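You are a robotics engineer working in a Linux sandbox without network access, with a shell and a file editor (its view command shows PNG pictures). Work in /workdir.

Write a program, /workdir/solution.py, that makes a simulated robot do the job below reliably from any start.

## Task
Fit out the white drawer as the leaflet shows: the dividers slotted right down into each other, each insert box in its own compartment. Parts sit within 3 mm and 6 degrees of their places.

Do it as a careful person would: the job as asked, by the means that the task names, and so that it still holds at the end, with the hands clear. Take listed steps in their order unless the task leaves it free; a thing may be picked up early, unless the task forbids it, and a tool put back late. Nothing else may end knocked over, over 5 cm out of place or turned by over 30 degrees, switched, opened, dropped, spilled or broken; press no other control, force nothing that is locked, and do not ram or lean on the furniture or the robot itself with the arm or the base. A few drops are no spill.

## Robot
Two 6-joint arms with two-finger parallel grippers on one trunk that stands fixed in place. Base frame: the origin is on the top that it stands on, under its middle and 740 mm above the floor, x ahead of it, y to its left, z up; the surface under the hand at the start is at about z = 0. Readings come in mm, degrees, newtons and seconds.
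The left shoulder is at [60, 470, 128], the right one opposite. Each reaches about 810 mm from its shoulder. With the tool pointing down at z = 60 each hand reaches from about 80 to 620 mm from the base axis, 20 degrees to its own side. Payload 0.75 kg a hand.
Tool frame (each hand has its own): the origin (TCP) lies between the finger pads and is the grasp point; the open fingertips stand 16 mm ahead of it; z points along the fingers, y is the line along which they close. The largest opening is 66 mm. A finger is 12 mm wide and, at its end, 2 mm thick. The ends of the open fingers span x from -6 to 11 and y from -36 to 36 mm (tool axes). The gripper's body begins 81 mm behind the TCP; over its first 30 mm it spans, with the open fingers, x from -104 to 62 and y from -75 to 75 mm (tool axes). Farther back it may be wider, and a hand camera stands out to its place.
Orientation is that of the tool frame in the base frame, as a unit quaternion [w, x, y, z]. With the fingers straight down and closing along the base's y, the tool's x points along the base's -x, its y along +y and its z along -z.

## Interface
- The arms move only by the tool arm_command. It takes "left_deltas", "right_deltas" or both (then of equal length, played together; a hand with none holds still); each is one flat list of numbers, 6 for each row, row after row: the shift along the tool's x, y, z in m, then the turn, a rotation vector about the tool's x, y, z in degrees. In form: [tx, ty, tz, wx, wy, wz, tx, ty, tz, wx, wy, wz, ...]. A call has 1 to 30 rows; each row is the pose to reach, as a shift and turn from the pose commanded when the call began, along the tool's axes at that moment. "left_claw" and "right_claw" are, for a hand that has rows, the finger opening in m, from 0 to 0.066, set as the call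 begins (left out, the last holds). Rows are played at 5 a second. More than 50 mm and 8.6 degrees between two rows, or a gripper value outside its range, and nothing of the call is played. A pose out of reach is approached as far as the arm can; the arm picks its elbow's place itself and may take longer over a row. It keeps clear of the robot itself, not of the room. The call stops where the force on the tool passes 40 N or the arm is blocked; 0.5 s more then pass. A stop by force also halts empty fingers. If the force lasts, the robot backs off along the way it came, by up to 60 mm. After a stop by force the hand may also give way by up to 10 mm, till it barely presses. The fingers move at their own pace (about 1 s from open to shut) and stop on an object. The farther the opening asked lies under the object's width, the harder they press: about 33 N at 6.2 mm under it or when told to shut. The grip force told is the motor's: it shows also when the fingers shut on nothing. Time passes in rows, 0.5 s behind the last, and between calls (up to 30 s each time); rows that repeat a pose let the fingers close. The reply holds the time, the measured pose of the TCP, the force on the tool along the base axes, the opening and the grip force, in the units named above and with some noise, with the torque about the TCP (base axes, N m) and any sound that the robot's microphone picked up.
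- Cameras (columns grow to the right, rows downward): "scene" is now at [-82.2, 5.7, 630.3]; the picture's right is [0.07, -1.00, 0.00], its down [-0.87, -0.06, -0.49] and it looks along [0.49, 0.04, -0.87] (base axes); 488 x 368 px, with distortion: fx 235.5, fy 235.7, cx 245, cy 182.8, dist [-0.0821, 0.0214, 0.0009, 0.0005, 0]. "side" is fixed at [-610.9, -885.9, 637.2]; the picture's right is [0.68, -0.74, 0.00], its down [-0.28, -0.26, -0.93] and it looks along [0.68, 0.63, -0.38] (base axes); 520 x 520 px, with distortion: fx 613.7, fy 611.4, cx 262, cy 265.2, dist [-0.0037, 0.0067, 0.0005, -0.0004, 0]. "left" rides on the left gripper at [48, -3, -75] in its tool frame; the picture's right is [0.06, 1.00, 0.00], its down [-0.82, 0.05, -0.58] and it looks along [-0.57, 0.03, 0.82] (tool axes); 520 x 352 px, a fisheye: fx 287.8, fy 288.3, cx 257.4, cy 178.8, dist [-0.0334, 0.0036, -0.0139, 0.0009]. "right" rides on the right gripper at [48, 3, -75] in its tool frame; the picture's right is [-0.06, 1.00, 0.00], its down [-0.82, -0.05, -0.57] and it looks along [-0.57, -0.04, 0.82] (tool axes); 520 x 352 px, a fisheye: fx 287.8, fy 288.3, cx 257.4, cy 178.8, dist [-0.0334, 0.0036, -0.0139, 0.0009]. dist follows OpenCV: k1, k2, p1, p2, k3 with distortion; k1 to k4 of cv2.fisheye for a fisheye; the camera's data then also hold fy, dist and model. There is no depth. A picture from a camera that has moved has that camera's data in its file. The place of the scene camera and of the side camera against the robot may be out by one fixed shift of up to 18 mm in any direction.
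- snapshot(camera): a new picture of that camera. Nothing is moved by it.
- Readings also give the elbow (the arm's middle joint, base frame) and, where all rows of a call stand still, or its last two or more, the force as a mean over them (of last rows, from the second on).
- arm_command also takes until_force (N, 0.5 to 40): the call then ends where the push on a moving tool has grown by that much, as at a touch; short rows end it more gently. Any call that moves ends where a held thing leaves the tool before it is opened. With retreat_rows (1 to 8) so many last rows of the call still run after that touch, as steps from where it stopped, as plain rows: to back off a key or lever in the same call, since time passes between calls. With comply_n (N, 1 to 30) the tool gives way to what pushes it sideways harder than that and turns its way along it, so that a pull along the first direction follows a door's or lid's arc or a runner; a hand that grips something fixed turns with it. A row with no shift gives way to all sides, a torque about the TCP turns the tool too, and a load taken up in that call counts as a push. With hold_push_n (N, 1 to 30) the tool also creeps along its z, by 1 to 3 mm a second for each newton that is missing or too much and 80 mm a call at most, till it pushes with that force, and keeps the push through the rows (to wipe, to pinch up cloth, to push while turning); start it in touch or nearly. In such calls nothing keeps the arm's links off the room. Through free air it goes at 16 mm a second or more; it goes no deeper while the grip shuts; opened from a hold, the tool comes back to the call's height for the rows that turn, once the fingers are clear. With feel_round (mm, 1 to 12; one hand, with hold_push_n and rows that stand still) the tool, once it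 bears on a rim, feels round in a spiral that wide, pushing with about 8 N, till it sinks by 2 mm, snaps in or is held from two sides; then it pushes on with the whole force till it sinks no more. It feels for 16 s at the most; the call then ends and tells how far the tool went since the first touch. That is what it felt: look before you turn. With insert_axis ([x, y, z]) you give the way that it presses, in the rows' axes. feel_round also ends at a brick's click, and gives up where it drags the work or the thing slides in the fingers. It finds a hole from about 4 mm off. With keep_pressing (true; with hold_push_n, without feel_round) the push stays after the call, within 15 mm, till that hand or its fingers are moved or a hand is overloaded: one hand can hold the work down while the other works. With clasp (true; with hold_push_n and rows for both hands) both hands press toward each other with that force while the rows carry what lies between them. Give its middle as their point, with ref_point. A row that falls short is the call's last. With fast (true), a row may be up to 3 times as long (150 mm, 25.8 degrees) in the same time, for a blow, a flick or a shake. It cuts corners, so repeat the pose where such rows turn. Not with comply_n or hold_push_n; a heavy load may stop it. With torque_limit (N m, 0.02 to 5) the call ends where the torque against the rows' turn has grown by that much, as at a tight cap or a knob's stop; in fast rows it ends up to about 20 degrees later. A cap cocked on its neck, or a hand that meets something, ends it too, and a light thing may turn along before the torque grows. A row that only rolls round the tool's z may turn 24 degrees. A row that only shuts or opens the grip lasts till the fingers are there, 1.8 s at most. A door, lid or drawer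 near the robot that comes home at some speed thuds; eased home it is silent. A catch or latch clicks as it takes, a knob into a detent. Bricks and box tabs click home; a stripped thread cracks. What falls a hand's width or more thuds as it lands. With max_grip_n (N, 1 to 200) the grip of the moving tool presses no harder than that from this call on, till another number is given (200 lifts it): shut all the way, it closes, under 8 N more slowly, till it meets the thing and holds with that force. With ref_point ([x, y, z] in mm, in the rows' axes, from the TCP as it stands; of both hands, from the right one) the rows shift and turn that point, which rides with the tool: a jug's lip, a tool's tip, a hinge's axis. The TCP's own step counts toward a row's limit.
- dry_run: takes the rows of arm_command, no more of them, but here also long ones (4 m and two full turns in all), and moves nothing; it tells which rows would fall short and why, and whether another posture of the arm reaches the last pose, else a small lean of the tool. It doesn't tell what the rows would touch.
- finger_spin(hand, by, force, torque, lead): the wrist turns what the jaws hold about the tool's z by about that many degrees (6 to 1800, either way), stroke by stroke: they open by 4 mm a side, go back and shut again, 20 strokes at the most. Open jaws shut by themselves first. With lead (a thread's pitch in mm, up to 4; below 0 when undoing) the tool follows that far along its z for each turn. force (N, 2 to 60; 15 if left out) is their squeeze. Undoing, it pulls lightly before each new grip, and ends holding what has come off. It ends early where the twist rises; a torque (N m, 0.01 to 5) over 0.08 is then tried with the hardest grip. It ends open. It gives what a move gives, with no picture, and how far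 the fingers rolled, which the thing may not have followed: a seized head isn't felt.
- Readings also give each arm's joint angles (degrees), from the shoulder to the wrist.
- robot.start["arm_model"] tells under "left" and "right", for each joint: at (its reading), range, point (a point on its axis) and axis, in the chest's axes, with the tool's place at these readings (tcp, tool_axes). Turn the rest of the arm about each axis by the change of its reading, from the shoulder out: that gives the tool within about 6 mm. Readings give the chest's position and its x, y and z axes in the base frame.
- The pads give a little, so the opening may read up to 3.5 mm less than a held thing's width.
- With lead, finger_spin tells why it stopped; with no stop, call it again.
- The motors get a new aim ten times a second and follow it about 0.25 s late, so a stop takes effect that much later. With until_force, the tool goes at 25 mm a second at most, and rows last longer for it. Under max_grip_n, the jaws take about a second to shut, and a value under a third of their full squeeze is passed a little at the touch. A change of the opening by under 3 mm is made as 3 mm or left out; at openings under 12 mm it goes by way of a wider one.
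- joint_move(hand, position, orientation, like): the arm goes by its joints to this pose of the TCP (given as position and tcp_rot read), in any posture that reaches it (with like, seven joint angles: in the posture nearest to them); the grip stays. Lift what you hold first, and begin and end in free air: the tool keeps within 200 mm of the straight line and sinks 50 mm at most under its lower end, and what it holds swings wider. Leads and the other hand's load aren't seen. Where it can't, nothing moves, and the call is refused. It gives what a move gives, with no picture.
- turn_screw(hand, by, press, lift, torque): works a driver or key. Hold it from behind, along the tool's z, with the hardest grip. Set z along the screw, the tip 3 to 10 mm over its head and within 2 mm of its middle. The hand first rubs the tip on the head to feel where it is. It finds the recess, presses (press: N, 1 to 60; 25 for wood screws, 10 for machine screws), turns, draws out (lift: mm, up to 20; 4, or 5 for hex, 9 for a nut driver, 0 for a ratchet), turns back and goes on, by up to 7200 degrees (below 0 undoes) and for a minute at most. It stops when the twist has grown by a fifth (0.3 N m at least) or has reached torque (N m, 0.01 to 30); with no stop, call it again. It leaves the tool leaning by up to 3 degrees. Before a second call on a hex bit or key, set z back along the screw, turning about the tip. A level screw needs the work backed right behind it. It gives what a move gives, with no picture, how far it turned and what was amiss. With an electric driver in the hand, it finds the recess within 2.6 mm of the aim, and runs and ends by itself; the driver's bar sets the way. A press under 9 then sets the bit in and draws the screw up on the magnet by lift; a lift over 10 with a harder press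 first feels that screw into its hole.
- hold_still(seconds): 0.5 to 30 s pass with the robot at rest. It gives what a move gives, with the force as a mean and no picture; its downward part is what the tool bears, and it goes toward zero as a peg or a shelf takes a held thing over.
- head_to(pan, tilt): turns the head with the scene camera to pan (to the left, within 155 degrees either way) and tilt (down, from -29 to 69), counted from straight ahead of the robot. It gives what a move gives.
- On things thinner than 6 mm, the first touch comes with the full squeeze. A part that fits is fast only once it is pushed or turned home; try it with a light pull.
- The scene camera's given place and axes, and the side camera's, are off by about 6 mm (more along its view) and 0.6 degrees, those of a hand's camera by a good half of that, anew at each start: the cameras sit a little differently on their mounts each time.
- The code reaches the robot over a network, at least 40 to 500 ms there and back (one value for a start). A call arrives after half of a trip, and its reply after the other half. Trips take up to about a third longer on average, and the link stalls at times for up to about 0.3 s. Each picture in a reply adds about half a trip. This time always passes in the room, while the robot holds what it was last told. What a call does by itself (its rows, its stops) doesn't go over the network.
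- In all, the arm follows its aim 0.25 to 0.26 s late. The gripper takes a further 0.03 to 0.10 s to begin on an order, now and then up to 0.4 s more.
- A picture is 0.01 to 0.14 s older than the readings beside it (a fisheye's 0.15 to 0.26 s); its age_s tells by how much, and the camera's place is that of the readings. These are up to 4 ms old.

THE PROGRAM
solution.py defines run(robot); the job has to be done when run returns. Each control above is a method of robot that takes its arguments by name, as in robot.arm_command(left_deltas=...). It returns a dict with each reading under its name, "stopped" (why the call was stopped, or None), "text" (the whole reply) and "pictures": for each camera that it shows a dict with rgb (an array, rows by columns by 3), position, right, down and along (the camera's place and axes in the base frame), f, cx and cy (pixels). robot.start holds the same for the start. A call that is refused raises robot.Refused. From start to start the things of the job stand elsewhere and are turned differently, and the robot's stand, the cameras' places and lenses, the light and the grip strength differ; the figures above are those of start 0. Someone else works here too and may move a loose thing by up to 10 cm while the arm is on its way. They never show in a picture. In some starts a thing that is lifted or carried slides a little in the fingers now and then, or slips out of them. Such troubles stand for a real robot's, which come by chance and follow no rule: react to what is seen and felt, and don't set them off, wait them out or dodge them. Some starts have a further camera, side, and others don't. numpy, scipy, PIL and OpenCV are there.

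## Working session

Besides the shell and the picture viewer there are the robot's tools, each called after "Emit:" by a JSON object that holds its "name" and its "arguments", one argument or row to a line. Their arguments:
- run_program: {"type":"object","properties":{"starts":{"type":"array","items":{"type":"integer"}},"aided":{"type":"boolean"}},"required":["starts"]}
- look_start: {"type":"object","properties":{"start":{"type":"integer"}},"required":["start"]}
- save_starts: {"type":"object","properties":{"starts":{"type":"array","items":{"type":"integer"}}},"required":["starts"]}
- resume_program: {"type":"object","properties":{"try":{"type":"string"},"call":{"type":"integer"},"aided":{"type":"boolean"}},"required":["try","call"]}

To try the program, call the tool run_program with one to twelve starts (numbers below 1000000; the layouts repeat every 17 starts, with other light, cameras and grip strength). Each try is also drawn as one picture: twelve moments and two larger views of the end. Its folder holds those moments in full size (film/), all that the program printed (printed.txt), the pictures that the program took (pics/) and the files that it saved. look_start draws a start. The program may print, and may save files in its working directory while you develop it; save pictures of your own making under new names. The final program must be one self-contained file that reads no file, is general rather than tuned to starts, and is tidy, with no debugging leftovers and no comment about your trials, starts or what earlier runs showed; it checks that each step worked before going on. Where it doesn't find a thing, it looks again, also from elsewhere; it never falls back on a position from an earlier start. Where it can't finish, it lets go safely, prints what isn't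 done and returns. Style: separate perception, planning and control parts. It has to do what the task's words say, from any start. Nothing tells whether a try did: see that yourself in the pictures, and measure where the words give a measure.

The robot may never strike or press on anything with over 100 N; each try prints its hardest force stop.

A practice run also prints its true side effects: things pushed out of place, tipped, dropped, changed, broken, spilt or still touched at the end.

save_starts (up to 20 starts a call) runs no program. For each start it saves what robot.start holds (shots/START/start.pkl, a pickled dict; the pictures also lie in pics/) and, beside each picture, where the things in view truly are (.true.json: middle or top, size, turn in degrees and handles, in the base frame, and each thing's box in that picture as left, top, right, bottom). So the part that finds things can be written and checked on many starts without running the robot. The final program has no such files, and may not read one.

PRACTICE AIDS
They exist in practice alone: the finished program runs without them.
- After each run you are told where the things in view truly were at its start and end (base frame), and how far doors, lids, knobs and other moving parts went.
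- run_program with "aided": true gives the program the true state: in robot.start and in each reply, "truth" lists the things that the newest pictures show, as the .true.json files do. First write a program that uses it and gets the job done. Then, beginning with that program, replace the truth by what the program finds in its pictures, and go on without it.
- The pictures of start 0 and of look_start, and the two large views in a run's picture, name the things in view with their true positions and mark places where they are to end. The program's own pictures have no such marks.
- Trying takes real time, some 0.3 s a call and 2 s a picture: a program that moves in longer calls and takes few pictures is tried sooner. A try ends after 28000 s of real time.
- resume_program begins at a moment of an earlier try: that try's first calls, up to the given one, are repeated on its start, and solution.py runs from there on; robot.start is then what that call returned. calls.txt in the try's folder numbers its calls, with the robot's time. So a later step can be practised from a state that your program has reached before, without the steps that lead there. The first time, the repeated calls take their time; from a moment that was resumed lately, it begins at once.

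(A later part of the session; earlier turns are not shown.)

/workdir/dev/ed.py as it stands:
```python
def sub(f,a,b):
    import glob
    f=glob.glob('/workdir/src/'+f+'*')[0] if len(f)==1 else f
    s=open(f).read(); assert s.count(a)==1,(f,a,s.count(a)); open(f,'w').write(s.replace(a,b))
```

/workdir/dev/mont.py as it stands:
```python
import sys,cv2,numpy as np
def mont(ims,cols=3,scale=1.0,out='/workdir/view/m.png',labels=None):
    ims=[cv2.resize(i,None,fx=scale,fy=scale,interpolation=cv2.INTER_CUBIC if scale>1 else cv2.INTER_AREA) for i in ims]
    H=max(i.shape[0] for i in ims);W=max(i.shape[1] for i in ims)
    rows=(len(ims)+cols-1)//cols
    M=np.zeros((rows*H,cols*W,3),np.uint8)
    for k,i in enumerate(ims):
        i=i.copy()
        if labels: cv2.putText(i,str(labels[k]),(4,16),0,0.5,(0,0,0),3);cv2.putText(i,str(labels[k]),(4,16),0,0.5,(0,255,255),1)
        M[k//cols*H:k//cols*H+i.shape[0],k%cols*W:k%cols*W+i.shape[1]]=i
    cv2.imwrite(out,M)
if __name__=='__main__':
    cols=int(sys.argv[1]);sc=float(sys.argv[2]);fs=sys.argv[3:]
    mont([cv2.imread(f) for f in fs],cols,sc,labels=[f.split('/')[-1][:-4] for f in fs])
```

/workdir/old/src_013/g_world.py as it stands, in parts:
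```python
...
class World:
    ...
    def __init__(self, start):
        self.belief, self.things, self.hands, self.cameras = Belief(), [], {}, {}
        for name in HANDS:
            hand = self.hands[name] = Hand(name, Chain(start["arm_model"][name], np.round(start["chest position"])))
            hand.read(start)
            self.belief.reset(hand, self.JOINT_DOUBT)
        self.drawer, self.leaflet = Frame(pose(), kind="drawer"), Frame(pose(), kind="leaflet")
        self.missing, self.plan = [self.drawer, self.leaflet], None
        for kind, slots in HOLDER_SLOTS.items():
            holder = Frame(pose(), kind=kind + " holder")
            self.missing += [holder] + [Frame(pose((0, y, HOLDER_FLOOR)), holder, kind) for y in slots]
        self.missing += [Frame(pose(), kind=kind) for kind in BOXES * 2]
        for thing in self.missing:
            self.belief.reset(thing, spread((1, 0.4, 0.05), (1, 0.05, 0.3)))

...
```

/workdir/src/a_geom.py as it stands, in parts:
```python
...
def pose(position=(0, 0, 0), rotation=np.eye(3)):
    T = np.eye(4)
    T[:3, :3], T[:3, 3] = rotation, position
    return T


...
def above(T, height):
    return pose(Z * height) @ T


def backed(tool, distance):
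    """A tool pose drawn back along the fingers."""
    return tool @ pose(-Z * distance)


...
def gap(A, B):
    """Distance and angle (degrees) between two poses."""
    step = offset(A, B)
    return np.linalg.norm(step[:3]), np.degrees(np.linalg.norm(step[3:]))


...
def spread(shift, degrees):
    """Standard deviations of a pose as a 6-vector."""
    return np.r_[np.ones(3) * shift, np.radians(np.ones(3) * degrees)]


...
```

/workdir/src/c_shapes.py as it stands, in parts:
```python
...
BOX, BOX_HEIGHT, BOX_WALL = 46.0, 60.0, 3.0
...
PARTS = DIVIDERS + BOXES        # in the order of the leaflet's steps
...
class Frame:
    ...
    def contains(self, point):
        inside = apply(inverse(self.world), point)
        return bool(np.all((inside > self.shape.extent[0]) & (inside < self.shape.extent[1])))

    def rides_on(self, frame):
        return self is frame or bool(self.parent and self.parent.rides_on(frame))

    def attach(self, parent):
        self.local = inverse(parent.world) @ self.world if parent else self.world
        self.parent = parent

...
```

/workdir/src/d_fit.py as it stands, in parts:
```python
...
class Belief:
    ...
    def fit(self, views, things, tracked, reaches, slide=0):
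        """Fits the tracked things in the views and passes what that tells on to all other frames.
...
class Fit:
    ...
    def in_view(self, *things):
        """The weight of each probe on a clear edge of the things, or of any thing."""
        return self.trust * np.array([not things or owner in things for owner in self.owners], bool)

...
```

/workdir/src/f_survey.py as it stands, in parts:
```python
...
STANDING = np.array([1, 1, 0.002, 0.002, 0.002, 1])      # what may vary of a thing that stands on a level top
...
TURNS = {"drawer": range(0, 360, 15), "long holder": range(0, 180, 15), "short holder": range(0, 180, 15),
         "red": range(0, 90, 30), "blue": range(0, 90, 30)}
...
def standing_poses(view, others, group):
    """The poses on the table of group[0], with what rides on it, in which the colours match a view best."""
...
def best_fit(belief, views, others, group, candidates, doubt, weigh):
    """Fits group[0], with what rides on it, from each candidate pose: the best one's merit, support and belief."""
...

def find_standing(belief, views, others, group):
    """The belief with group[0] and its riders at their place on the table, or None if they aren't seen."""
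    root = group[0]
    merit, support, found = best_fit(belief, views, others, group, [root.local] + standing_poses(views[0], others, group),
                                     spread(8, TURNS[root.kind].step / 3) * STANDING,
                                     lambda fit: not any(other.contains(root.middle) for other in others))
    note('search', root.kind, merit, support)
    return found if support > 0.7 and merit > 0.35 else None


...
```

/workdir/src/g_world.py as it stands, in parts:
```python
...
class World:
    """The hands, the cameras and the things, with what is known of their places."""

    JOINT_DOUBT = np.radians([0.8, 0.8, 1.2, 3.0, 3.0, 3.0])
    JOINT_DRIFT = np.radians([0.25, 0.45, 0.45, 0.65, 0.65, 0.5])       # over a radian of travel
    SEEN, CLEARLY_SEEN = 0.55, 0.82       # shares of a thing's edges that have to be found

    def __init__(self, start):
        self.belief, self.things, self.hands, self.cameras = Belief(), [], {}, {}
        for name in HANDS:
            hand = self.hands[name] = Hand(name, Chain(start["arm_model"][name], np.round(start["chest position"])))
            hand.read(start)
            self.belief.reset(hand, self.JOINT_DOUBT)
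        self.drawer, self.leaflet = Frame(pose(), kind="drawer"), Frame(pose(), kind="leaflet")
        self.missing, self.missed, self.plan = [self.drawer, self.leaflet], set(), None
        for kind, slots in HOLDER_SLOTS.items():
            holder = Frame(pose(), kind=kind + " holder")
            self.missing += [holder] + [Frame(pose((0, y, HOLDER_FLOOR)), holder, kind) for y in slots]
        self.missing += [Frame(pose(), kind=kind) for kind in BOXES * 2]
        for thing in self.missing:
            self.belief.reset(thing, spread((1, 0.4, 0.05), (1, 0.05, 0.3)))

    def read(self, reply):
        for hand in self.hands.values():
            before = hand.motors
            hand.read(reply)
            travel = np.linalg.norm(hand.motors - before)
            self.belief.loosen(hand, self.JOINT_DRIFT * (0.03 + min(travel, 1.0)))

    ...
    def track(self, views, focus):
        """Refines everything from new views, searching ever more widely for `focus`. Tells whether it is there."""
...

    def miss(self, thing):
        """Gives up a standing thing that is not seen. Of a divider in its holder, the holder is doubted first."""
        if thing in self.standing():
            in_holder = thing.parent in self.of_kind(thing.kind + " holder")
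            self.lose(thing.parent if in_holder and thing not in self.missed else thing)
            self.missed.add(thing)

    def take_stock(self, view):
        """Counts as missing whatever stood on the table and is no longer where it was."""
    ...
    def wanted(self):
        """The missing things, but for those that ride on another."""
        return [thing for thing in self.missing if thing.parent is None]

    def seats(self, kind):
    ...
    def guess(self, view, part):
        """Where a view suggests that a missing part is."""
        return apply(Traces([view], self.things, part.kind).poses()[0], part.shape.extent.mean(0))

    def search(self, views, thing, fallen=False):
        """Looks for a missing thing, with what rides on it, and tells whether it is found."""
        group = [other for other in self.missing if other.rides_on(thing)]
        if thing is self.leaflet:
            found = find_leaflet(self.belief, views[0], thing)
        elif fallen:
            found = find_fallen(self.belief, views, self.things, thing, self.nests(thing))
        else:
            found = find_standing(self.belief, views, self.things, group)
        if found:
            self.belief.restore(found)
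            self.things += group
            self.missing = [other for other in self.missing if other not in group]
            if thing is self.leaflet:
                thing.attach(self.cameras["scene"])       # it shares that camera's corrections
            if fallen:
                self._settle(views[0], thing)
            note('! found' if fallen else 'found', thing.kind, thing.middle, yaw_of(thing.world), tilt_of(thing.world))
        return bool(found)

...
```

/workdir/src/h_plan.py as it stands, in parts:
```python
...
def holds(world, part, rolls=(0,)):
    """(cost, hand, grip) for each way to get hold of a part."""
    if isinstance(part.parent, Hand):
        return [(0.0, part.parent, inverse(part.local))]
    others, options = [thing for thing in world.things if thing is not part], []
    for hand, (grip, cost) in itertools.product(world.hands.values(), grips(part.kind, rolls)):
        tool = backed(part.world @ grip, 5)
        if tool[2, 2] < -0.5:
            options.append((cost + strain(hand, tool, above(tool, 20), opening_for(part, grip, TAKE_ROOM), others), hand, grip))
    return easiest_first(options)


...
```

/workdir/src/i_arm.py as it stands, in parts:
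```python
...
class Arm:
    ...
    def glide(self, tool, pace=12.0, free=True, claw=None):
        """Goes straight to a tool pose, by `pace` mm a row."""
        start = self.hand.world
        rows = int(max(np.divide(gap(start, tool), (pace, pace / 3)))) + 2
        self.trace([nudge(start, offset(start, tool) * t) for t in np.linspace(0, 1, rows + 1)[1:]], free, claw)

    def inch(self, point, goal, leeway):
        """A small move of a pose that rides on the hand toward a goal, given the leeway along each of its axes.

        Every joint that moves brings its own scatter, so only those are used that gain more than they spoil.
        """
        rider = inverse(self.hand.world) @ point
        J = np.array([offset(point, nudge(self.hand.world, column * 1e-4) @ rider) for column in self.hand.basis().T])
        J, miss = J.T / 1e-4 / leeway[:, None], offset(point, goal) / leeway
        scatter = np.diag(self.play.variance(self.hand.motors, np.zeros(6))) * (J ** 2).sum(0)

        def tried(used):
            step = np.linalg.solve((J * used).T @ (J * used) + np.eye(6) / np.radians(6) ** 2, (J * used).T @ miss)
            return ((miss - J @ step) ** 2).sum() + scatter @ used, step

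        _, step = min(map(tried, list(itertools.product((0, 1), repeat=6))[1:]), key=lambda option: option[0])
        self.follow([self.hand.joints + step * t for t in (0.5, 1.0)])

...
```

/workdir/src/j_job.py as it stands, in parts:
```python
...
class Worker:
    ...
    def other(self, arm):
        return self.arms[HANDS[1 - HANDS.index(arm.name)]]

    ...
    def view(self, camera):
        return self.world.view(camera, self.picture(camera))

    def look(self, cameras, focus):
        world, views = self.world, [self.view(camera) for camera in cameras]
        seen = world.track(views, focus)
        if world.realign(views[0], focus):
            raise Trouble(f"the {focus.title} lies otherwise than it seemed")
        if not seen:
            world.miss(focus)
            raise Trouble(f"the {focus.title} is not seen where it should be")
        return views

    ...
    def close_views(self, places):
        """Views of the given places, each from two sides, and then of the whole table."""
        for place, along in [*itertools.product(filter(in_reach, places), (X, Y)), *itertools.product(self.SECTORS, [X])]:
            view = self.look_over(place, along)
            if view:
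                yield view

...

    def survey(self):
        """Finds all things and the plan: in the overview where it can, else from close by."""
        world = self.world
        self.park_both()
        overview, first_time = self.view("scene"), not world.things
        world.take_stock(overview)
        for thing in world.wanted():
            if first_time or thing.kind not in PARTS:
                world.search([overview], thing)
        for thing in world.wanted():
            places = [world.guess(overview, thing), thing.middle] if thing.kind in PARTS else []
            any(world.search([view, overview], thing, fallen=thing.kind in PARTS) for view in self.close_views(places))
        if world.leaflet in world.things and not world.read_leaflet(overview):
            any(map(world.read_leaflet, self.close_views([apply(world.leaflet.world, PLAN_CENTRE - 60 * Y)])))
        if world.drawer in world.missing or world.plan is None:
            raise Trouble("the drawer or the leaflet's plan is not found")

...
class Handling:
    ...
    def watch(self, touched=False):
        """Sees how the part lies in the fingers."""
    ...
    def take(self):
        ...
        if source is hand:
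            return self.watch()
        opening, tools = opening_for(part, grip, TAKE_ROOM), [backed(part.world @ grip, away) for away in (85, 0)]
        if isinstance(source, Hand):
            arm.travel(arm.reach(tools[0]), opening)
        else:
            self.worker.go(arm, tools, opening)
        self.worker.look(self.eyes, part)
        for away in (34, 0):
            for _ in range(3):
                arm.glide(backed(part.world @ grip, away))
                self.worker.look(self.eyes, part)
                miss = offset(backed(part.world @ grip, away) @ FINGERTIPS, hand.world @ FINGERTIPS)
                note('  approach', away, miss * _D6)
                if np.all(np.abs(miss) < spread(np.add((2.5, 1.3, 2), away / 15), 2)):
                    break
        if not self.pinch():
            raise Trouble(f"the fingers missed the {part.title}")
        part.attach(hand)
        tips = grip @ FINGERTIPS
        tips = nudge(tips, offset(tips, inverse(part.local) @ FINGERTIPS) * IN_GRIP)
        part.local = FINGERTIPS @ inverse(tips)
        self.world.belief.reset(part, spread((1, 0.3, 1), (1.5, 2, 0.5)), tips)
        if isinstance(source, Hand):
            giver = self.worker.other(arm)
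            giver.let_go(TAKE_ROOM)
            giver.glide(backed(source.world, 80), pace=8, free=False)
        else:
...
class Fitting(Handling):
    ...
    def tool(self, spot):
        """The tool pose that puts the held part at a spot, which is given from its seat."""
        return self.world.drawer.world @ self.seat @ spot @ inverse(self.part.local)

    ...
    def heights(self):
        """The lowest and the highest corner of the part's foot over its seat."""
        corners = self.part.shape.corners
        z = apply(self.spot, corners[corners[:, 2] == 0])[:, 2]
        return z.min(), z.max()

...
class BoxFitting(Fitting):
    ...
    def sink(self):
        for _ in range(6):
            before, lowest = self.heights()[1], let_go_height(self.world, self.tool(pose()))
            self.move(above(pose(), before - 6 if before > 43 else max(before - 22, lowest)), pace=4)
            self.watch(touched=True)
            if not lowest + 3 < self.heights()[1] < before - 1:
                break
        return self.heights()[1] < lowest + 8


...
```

```bash
cd /workdir && python - <<'E'
import re,glob,numpy as np
A=[]
for d in sorted(glob.glob('runs/019_*')):
    L=open(d+'/log.txt').read().split('\n'); kind=None
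    for l in L:
        if '=== FIT' in l: kind=l.split()[4]
        nums=lambda x:[float(v) for v in re.findall(r'-?\d+\.?\d*',x.split(']',1)[1])]
        if '   at ' in l: last=nums(l)[2:8]
        if 'RELEASED' in l and kind in('red','blue'):
            r=nums(l)[2:8]; A.append(last+r)
            if np.hypot(*r[:2])>1.6 or np.hypot(*last[:2])>1.8: print(d[5:],kind,last,r)
A=np.array(A); print(len(A),np.sqrt((A**2).mean(0)).round(2))
E
python dev/sum.py runs/019_start{105,116,200,201,202,203,204,205,206,207,208} | sed 's/<H[^>]*>//g; s/=>.*//' | grep " w \|{\|##" | cut -c1-260; grep -h inspect runs/019_start2*/log.txt | tr ' ' '\n' | grep / | awk -F/ '$2>5{print $1}' | sort -n | head -20 | tr '\n' ' '
```

```text
019_start105 red [1.3, -0.3, 5.3, -0.0, -0.2, 0.2] [0.3, -2.0, -1.0, -0.4, -0.2, 0.1]
019_start105 blue [-1.6, 1.4, 5.0, 0.4, -0.1, -0.3] [-1.2, 0.8, -0.5, 1.1, 0.1, -0.7]
019_start105 blue [-0.8, 3.8, 2.3, 3.6, 0.2, -0.0] [-0.9, 0.7, -0.4, -0.6, 0.3, -0.1]
019_start116 red [-0.3, -0.6, 7.0, -0.4, 0.2, -0.3] [-0.9, -2.5, -0.0, -0.3, -0.1, 0.1]
019_start200 red [1.2, 0.3, 5.0, -0.1, -0.9, -0.1] [2.2, -0.5, -0.3, 0.0, -0.9, 0.3]
019_start201 red [-0.2, 0.3, 10.7, 0.4, 0.1, -0.2] [1.7, -1.2, -0.6, 0.0, -0.6, 0.7]
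019_start201 blue [-1.3, -1.3, 4.5, -0.4, 0.8, -0.1] [-0.8, -2.2, -0.2, -0.7, -0.7, 1.1]
019_start202 red [1.6, -1.1, 7.3, -0.1, -0.5, -0.1] [0.1, -1.0, -0.9, 0.1, 0.0, 0.6]
019_start203 red [0.3, -2.3, 11.5, -1.5, -0.0, -0.0] [0.4, -1.5, -0.3, -0.3, 0.0, 0.2]
019_start205 red [1.6, 0.5, 6.2, -0.0, -0.6, 0.1] [1.9, 0.2, -0.5, 0.3, -0.7, 0.7]
019_start205 red [1.8, -1.3, 5.2, -0.3, -0.4, 0.0] [-0.5, -0.2, 0.4, 0.2, -0.5, 1.1]
019_start205 blue [0.2, 2.4, 5.3, 1.4, -0.3, 0.4] [0.9, 0.4, -0.7, -0.1, -0.2, -1.0]
019_start207 red [1.1, 2.7, 7.1, 1.8, 0.2, 0.2] [-0.8, -1.6, -0.1, -0.1, -0.4, 0.8]
019_start207 blue [0.1, 2.6, 4.2, 2.2, 0.1, -0.1] [-0.2, -0.0, -1.4, -1.4, -0.0, -0.4]
44 [0.84 1.22 6.09 0.86 0.44 0.18 0.81 1.   0.59 0.58 0.48 0.75]
## runs/019_start105
## runs/019_start116
## runs/019_start200
[181 325s] short R s0 l0:aa.| 37 22 w 15 -1 
[269 466s] red R s0 l0: <N89 .01/.29 .03/.30 .12/.38> {274 TROUBLE the red insert box is not seen where it should be} {281 ! found red [ 424.  -215.7   30.6] 66.25 1.03}
## runs/019_start201
[97 217s] short R s0 l0:aa .| 43/50 43/50 w 41 22 w 22 w 18 0 
## runs/019_start202
[95 185s] short R s0 l0:aa..| 38 21/23 w 22 w 18 0 
## runs/019_start203
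## runs/019_start204
## runs/019_start205
## runs/019_start206
[172 299s] short L s52 l20:aa <N57 .50/.80 .51/.81 .52/.80> {183 TROUBLE the short divider is not seen where it should be}
## runs/019_start207
## runs/019_start208
[24 57s] long L s27 l0:aa.| 48/50 49 w 43 21 -1/1 
[181 293s] short L s52 l20:aa ....| 38 21/23 w 17/22 w 13 0 
0.74 0.75 0.75 0.77 0.77 0.80 0.80 0.80 0.81 0.81 0.82 0.82 0.83 0.84 0.84 0.84 0.84 0.85 0.85 0.85 
```

```bash
cd /workdir && awk '/^\[(17[89]|18[0-9]|19[0-9]|20[0-9]) /' runs/019_start206/log.txt | grep -v "inch\|stock" | cut -c1-200; python dev/mont.py 3 0.85 runs/019_start206/o057_left.jpg runs/018_start123/o07{0,1}_left.jpg
```

```text
[179 316s] LOOK 56 short sup 0.91 all 0.96 blur 1.1; l[ 0.1 -0.1  0.3 -0.   0.   0. ] f [-0.  0.  0.  0.  0. -0.]
[179 316s]   approach 0 [-0.6 -0.5 -0.1 -0.  -0.1 -0.1]
[180 318s]   width 5.00
[183 323s] NOTSEEN 57 short sup 0.50 all 0.80 blur 3.8; sup 0.51 all 0.81 blur 9.9; sup 0.52 all 0.80 blur 27.7; l[0. 0. 0. 0. 0. 0.] f [0. 0. 0. 0. 0. 0.]
[183 323s] TROUBLE the short divider is not seen where it should be
[185 327s]   width 5.00
[190 339s] LOOK 58 short holder sup 0.99 all 0.99 blur 12.3; r[-3.9  1.5 -2.3 -0.1 -0.2  0. ] f [ 0.2  0.3  0.   0.  -0.   0.1]
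[190 339s] inspect 0.99 l 0.00/0 z-0.2 l 0.98/19 z-0.3 s 0.97/16 z-0.3 s 0.95/9 z-0.3
[193 349s] LOOK 59 drawer sup 0.84 all 0.92 blur 7.5; l[ 1.6  2.1 -0.3 -0.8 -0.3  0.1] f [-0.   0.1  0.   0.   0.   0.1]
[193 349s] inspect 0.84 l 0.99/35 z-0.8 l 0.99/35 z-0.1 s 0.95/15 z-0.4 s 0.96/10 z-0.5
[193 349s] === FIT short left grip [51.8  0.1 22.6] 20.46 seat [-54.   0.] 90.00
[194 349s] LOOK 60 short sup 0.97 all 0.95 blur 2.2; l[ 0. -0. -0. -0. -0. -0.] f [ 0.   0.1 -0.1 -0.3  0.3  0. ]
[194 349s]   at [61.9 73.8] [ -62.7  -22.7   67.8   -6.3    0.6 -137.2] F [-0.3  3.7 -0.3] grip [-0.3  0.3 -0.4  0.3  0.3 -0.1]
[197 362s] HARDLY 61 short sup 0.51 all 0.94 blur 1.0; sup 0.81 all 0.98 blur 9.2; sup 0.81 all 0.97 blur 27.4; l[-0.1  0.6  0.5 -0.3 -0.3 -0. ] f [ 2.1 -0.2 -5.6  0.1 -5.5 -0.1]
[197 362s]   at [67.4 81.7] [ 2.  -1.6 74.6 -0.2 -5.3  0.1] F [-4.2  4.2 -1.4] grip [-0.2 -0.1 -1.2  0.2 -5.2 -0.1]
[198 362s] LOOK 62 drawer sup 0.98 all 0.99 blur 0.3; l[ 0.1 -0.   0.  -0.  -0.1 -0. ] f [-0. -0.  0. -0. -0. -0.]
[198 362s]   lookout [ 1.4  0.2  1.7 -0.4  0.9  0.7]
[200 369s] LOOK 63 drawer sup 0.96 all 0.98 blur 10.4; r[ 1.5  1.2 -0.1 -0.2  0.1  0.2] f [ 0.2 -0.1  0.  -0.   0.  -0. ]
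[202 369s] LOOK 64 short sup 0.95 all 0.98 blur 5.1; l[ 0.   0.1 -0.   0.  -0.   0. ] r[ 0.1 -0.  -0.  -0.  -0.  -0. ] f [ 0.7  0.4  0.6  0.5 -0.1 -0.2]
[202 369s]   at [68.1 82.5] [ 2.7 -1.2 75.3  0.3 -5.4 -0.1] F [-4.1  4.3 -1.5] grip [-0.6 -0.  -0.3 -0.3 -5.2 -0.1]
[206 375s] LOOK 65 short sup 0.92 all 0.98 blur 1.7; l[ 0.4 -0.4 -0.3  0.  -0.1  0.1] r[ 0.1 -0.2  0.  -0.   0.  -0. ] f [-0.  -0.   0.1 -0.  -0.  -0. ]
[206 375s]   at [58.3 59.9] [  2.5  -1.9  59.1 -11.9  -0.1  -0.2] F [-1.9  2.1 -1.4] grip [-0.5 -0.  -0.2 -0.3 -5.3 -0.1]
[206 375s]   lined up [ 0.5  0.9  0.6  0.1 -0.1 -0.2] 1.29
```

View /workdir/view/m.png

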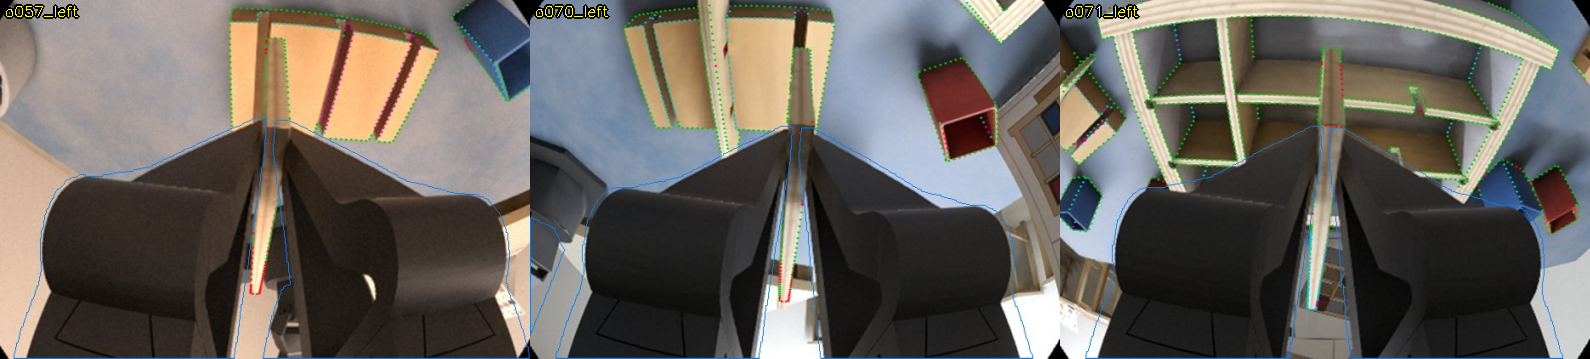

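```bash
cd /workdir && python - <<'E'
exec(open('dev/ed.py').read())
sub('j','''        seen = world.track(views, focus)
''','''        seen = world.track(views, focus) or "scene" not in cameras and world.track(views + [self.view("scene")], focus)
''')
sub('j','''        overview, first_time = self.view("scene"), not world.things
        world.take_stock(overview)
        for thing in world.wanted():
            if first_time or thing.kind not in PARTS:
                world.search([overview], thing)
        for thing in world.wanted():
            places = [world.guess(overview, thing), thing.middle] if thing.kind in PARTS else []
            any(world.search([view, overview], thing, fallen=thing.kind in PARTS) for view in self.close_views(places))
''','''        overview = self.view("scene")
        world.take_stock(overview)
        for thing in world.wanted():
            if thing.kind not in PARTS or thing not in world.met:
                world.search([overview], thing)
        for thing in world.wanted():
            self.seek(thing, overview)
''')
sub('j','''    def survey(self):''','''    def seek(self, thing, overview):
        """Looks for a thing from close by. One that can't have fallen counts as unmoved unless it is seen elsewhere."""
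        world, is_part = self.world, thing.kind in PARTS
        places = ([world.guess(overview, thing)] if is_part else []) + [thing.middle] * (thing in world.met)
        found = any(world.search([view, overview], thing, fallen=is_part) for view in self.close_views(places))
        if not found and not is_part and thing in world.met:
            world.admit(thing)

    def survey(self):''')
sub('g','''        self.missing, self.missed, self.plan = [self.drawer, self.leaflet], set(), None
''','''        self.missing, self.plan = [self.drawer, self.leaflet], None
        self.met, self.missed, self.failed_grips = set(), set(), []
''')
sub('g','''        """The missing things, but for those that ride on another."""
        return [thing for thing in self.missing if thing.parent is None]
''','''        """The missing things, the parts last, but for those that ride on another."""
        return sorted((thing for thing in self.missing if thing.parent is None), key=lambda thing: thing.kind in PARTS)
''')
sub('g','''    def miss(self, thing):''','''    def admit(self, thing):
        self.things += [other for other in self.missing if other.rides_on(thing)]
        self.missing = [other for other in self.missing if other not in self.things]
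        self.met.update(self.things)

    def miss(self, thing):''')
sub('g','''        group = [other for other in self.missing if other.rides_on(thing)]
        if thing is''','''        if thing is''')
sub('g','''            found = find_standing(self.belief, views, self.things, group)
''','''            group = [thing] + [other for other in self.missing if other.parent is thing]
            found = find_standing(self.belief, views, self.things, group, self.MOVED if thing in self.met else np.inf)
''')
sub('g','''            self.things += group
            self.missing = [other for other in self.missing if other not in group]
''','''            self.admit(thing)
''')
sub('g','''edges that have to be found
''','''edges that have to be found
    MOVED = 150.0       # how far from its last place a standing thing is looked for
''')
sub('f','''def find_standing(belief, views, others, group):
    """The belief with group[0] and its riders at their place on the table, or None if they aren't seen."""
    root = group[0]
    merit, support, found = best_fit(belief, views, others, group, [root.local] + standing_poses(views[0], others, group),
                                     spread(8, TURNS[root.kind].step / 3) * STANDING,
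                                     lambda fit: not any(other.contains(root.middle) for other in others))
''','''def find_standing(belief, views, others, group, within):
    """The belief with group[0] and its riders at their place on the table, or None if they aren't seen."""
    root, last = group[0], group[0].local
    candidates = [last] + [T for T in standing_poses(views[0], others, group) if gap(last, T)[0] < within]
    root.local = last

    def weigh(fit):
        return (not any(other.contains(root.middle) for other in others)) * fit.in_view().sum() ** 0.3

    merit, support, found = best_fit(belief, views, others, group, candidates,
                                     spread(8, TURNS[root.kind].step / 3) * STANDING, weigh)
''')
sub('h','''        if tool[2, 2] < -0.5:
''','''        cost += 4 * sum(np.all(np.less(gap(tool, failed), (15, 25))) for failed in world.failed_grips)
        if tool[2, 2] < -0.5:
''')
sub('j','''        for away in (34, 0):
            for _ in range(3):
                arm.glide(backed(part.world @ grip, away))
''','''        self.world.failed_grips.append(tools[1])        # until it has worked
        for away in (34, 0):
            for _ in range(3):
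                arm.glide(backed(part.world @ grip, away), pace=5 + away / 5, free=away > 0 or not part.fallen)
''')
sub('j','''        part.attach(hand)
        tips''','''        self.world.failed_grips.pop()
        part.attach(hand)
        tips''')
sub('j','''        return self.heights()[1] < lowest + 8
''','''        if self.heights()[1] > lowest + 8:
            return False
        middle = pose(Z * BOX_HEIGHT / 2)
        for _ in range(3):
            if np.linalg.norm((self.spot @ middle)[:2, 3]) > 1.1:
                goal = self.tool(above(pose(), lowest)) @ self.part.local
                self.arm.inch(self.part.world @ middle, goal @ middle, spread((0.7, 0.7, 1.5), 2), free=False)
                self.watch()
        return True
''')
sub('i','def inch(self, point, goal, leeway):','def inch(self, point, goal, leeway, free=True):')
sub('i','for t in (0.5, 1.0)])','for t in (0.5, 1.0)], free)')
E
cat dev/s10.py; cat dev/x_drop.py
```

```text
exec(open('/workdir/dev/replay.py').read())
def note(*a):
    if a[0]=='search': L.append('%s %.2f/%.2f'%(a[1][:2],a[2],a[3]))
for s in [int(a) for a in sys.argv[1:]]:
    st=start(s); W=World(st); v=W.view('scene',Picture(st['pictures']['scene'])); L=[]; t0=time.time()
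    [W.search([v],t) for t in W.wanted()]; TT=true_things(truth(s))
    bad=[(t.kind,int(d)) for t in W.things for d in [min([999]+[np.linalg.norm(t.middle-u.middle) for u in TT if u.kind==t.kind])] if d>32]
    print(s,*L,'missing',[t.kind for t in W.missing],'bad',bad)


_take=Handling.take; _X={'n':0,'done':[]}
def _tk(self):
    src=self.part.parent; _take(self)
    rng=_X.setdefault('rng',np.random.default_rng(int(abs(self.worker.robot.start['left_position'][0])*10)+_SEED))
    if isinstance(src,Hand) or self.part in _X['done']: return
    _X['done'].append(self.part)
    if _X['n']>=_MAXN: raise RuntimeError('enough')
    if rng.random()>_P[self.part.kind]: return
    _X['n']+=1; f=rng.choice(_F)*rng.uniform(.7,1.1)
    if f:
        self.worker.park(self.worker.other(self.arm))
        self.arm.glide(pose((self.world.drawer.middle-self.part.middle)*(f,f,0))@self.hand.world)
    note('! DROP',f); self.arm.grip(self.hand.opening+6); raise Trouble('test drop')
Handling.take=_tk
_SEED=0; _MAXN=3; _P=dict(long=.5,short=.5,red=.8,blue=1); _F=[0,.03,.08,.5,1]
```

```bash
cd /workdir && (python dev/s10.py $(seq 100 129) > /tmp/a.txt & python dev/s10.py $(seq 130 159) > /tmp/b.txt; wait); cat /tmp/a.txt /tmp/b.txt | grep -v "missing \[\] bad \[\]" | cut -c1-220; cat /tmp/a.txt /tmp/b.txt | wc -l; python dev/mock.py 3 6; grep -h "left the tool" runs/0*/log.txt | grep TROUBLE | wc -l; for f in $(grep -l "left the tool" runs/01*/log.txt); do echo $f $(grep -B12 "STOP/SOUND.*left the tool" $f | grep "width\|STOP" | cut -c1-44 | tr '\n' ' '); done
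```

```text
Still running in the background as job /tmp/bash_jobs.1000/2d8e806956a8 (pid 8047).
```

```bash
cd /workdir; cat /tmp/bash_jobs.1000/2d8e806956a8/rc; cat /tmp/bash_jobs.1000/2d8e806956a8/stdout | cut -c1-220 | tail -60; cat /tmp/bash_jobs.1000/2d8e806956a8/stderr | tail; wc -l src/*.py
```

```text
   142 src/a_geom.py
    58 src/b_picture.py
   218 src/c_shapes.py
   320 src/d_fit.py
   108 src/e_hand.py
   270 src/f_survey.py
   221 src/g_world.py
   278 src/h_plan.py
   159 src/i_arm.py
   452 src/j_job.py
  2226 totalcat: /tmp/bash_jobs.1000/2d8e806956a8/rc: No such file or directory
```

```bash
cd /workdir; ps aux | grep -E "python|dev/" | head; wc -l /tmp/a.txt /tmp/b.txt; grep -v "missing \[\] bad \[\]" /tmp/a.txt /tmp/b.txt | cut -c1-200 | head -20
```

```text
agent      450  0.0  0.1   6060  5112 ?        Ss   05:45   0:00 bash /dev/fd/3
agent     8046  0.0  0.0   6060  3292 ?        S    12:51   0:00 bash /dev/fd/3
agent     8047  0.0  0.0   5800  2804 ?        S    12:51   0:00 bash /dev/fd/3
agent     8049  0.0  0.0   5800  2584 ?        S    12:51   0:00 bash /dev/fd/3
agent     8090  0.0  0.0   6060  3292 ?        S    13:01   0:00 bash /dev/fd/3
agent     8091  0.0  0.0   5800  2804 ?        S    13:01   0:00 bash /dev/fd/3
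agent     8094  0.0  0.0   4320  2680 ?        S    13:01   0:00 grep -E python|dev/
0 /tmp/a.txt
0 /tmp/b.txt
0 total
```

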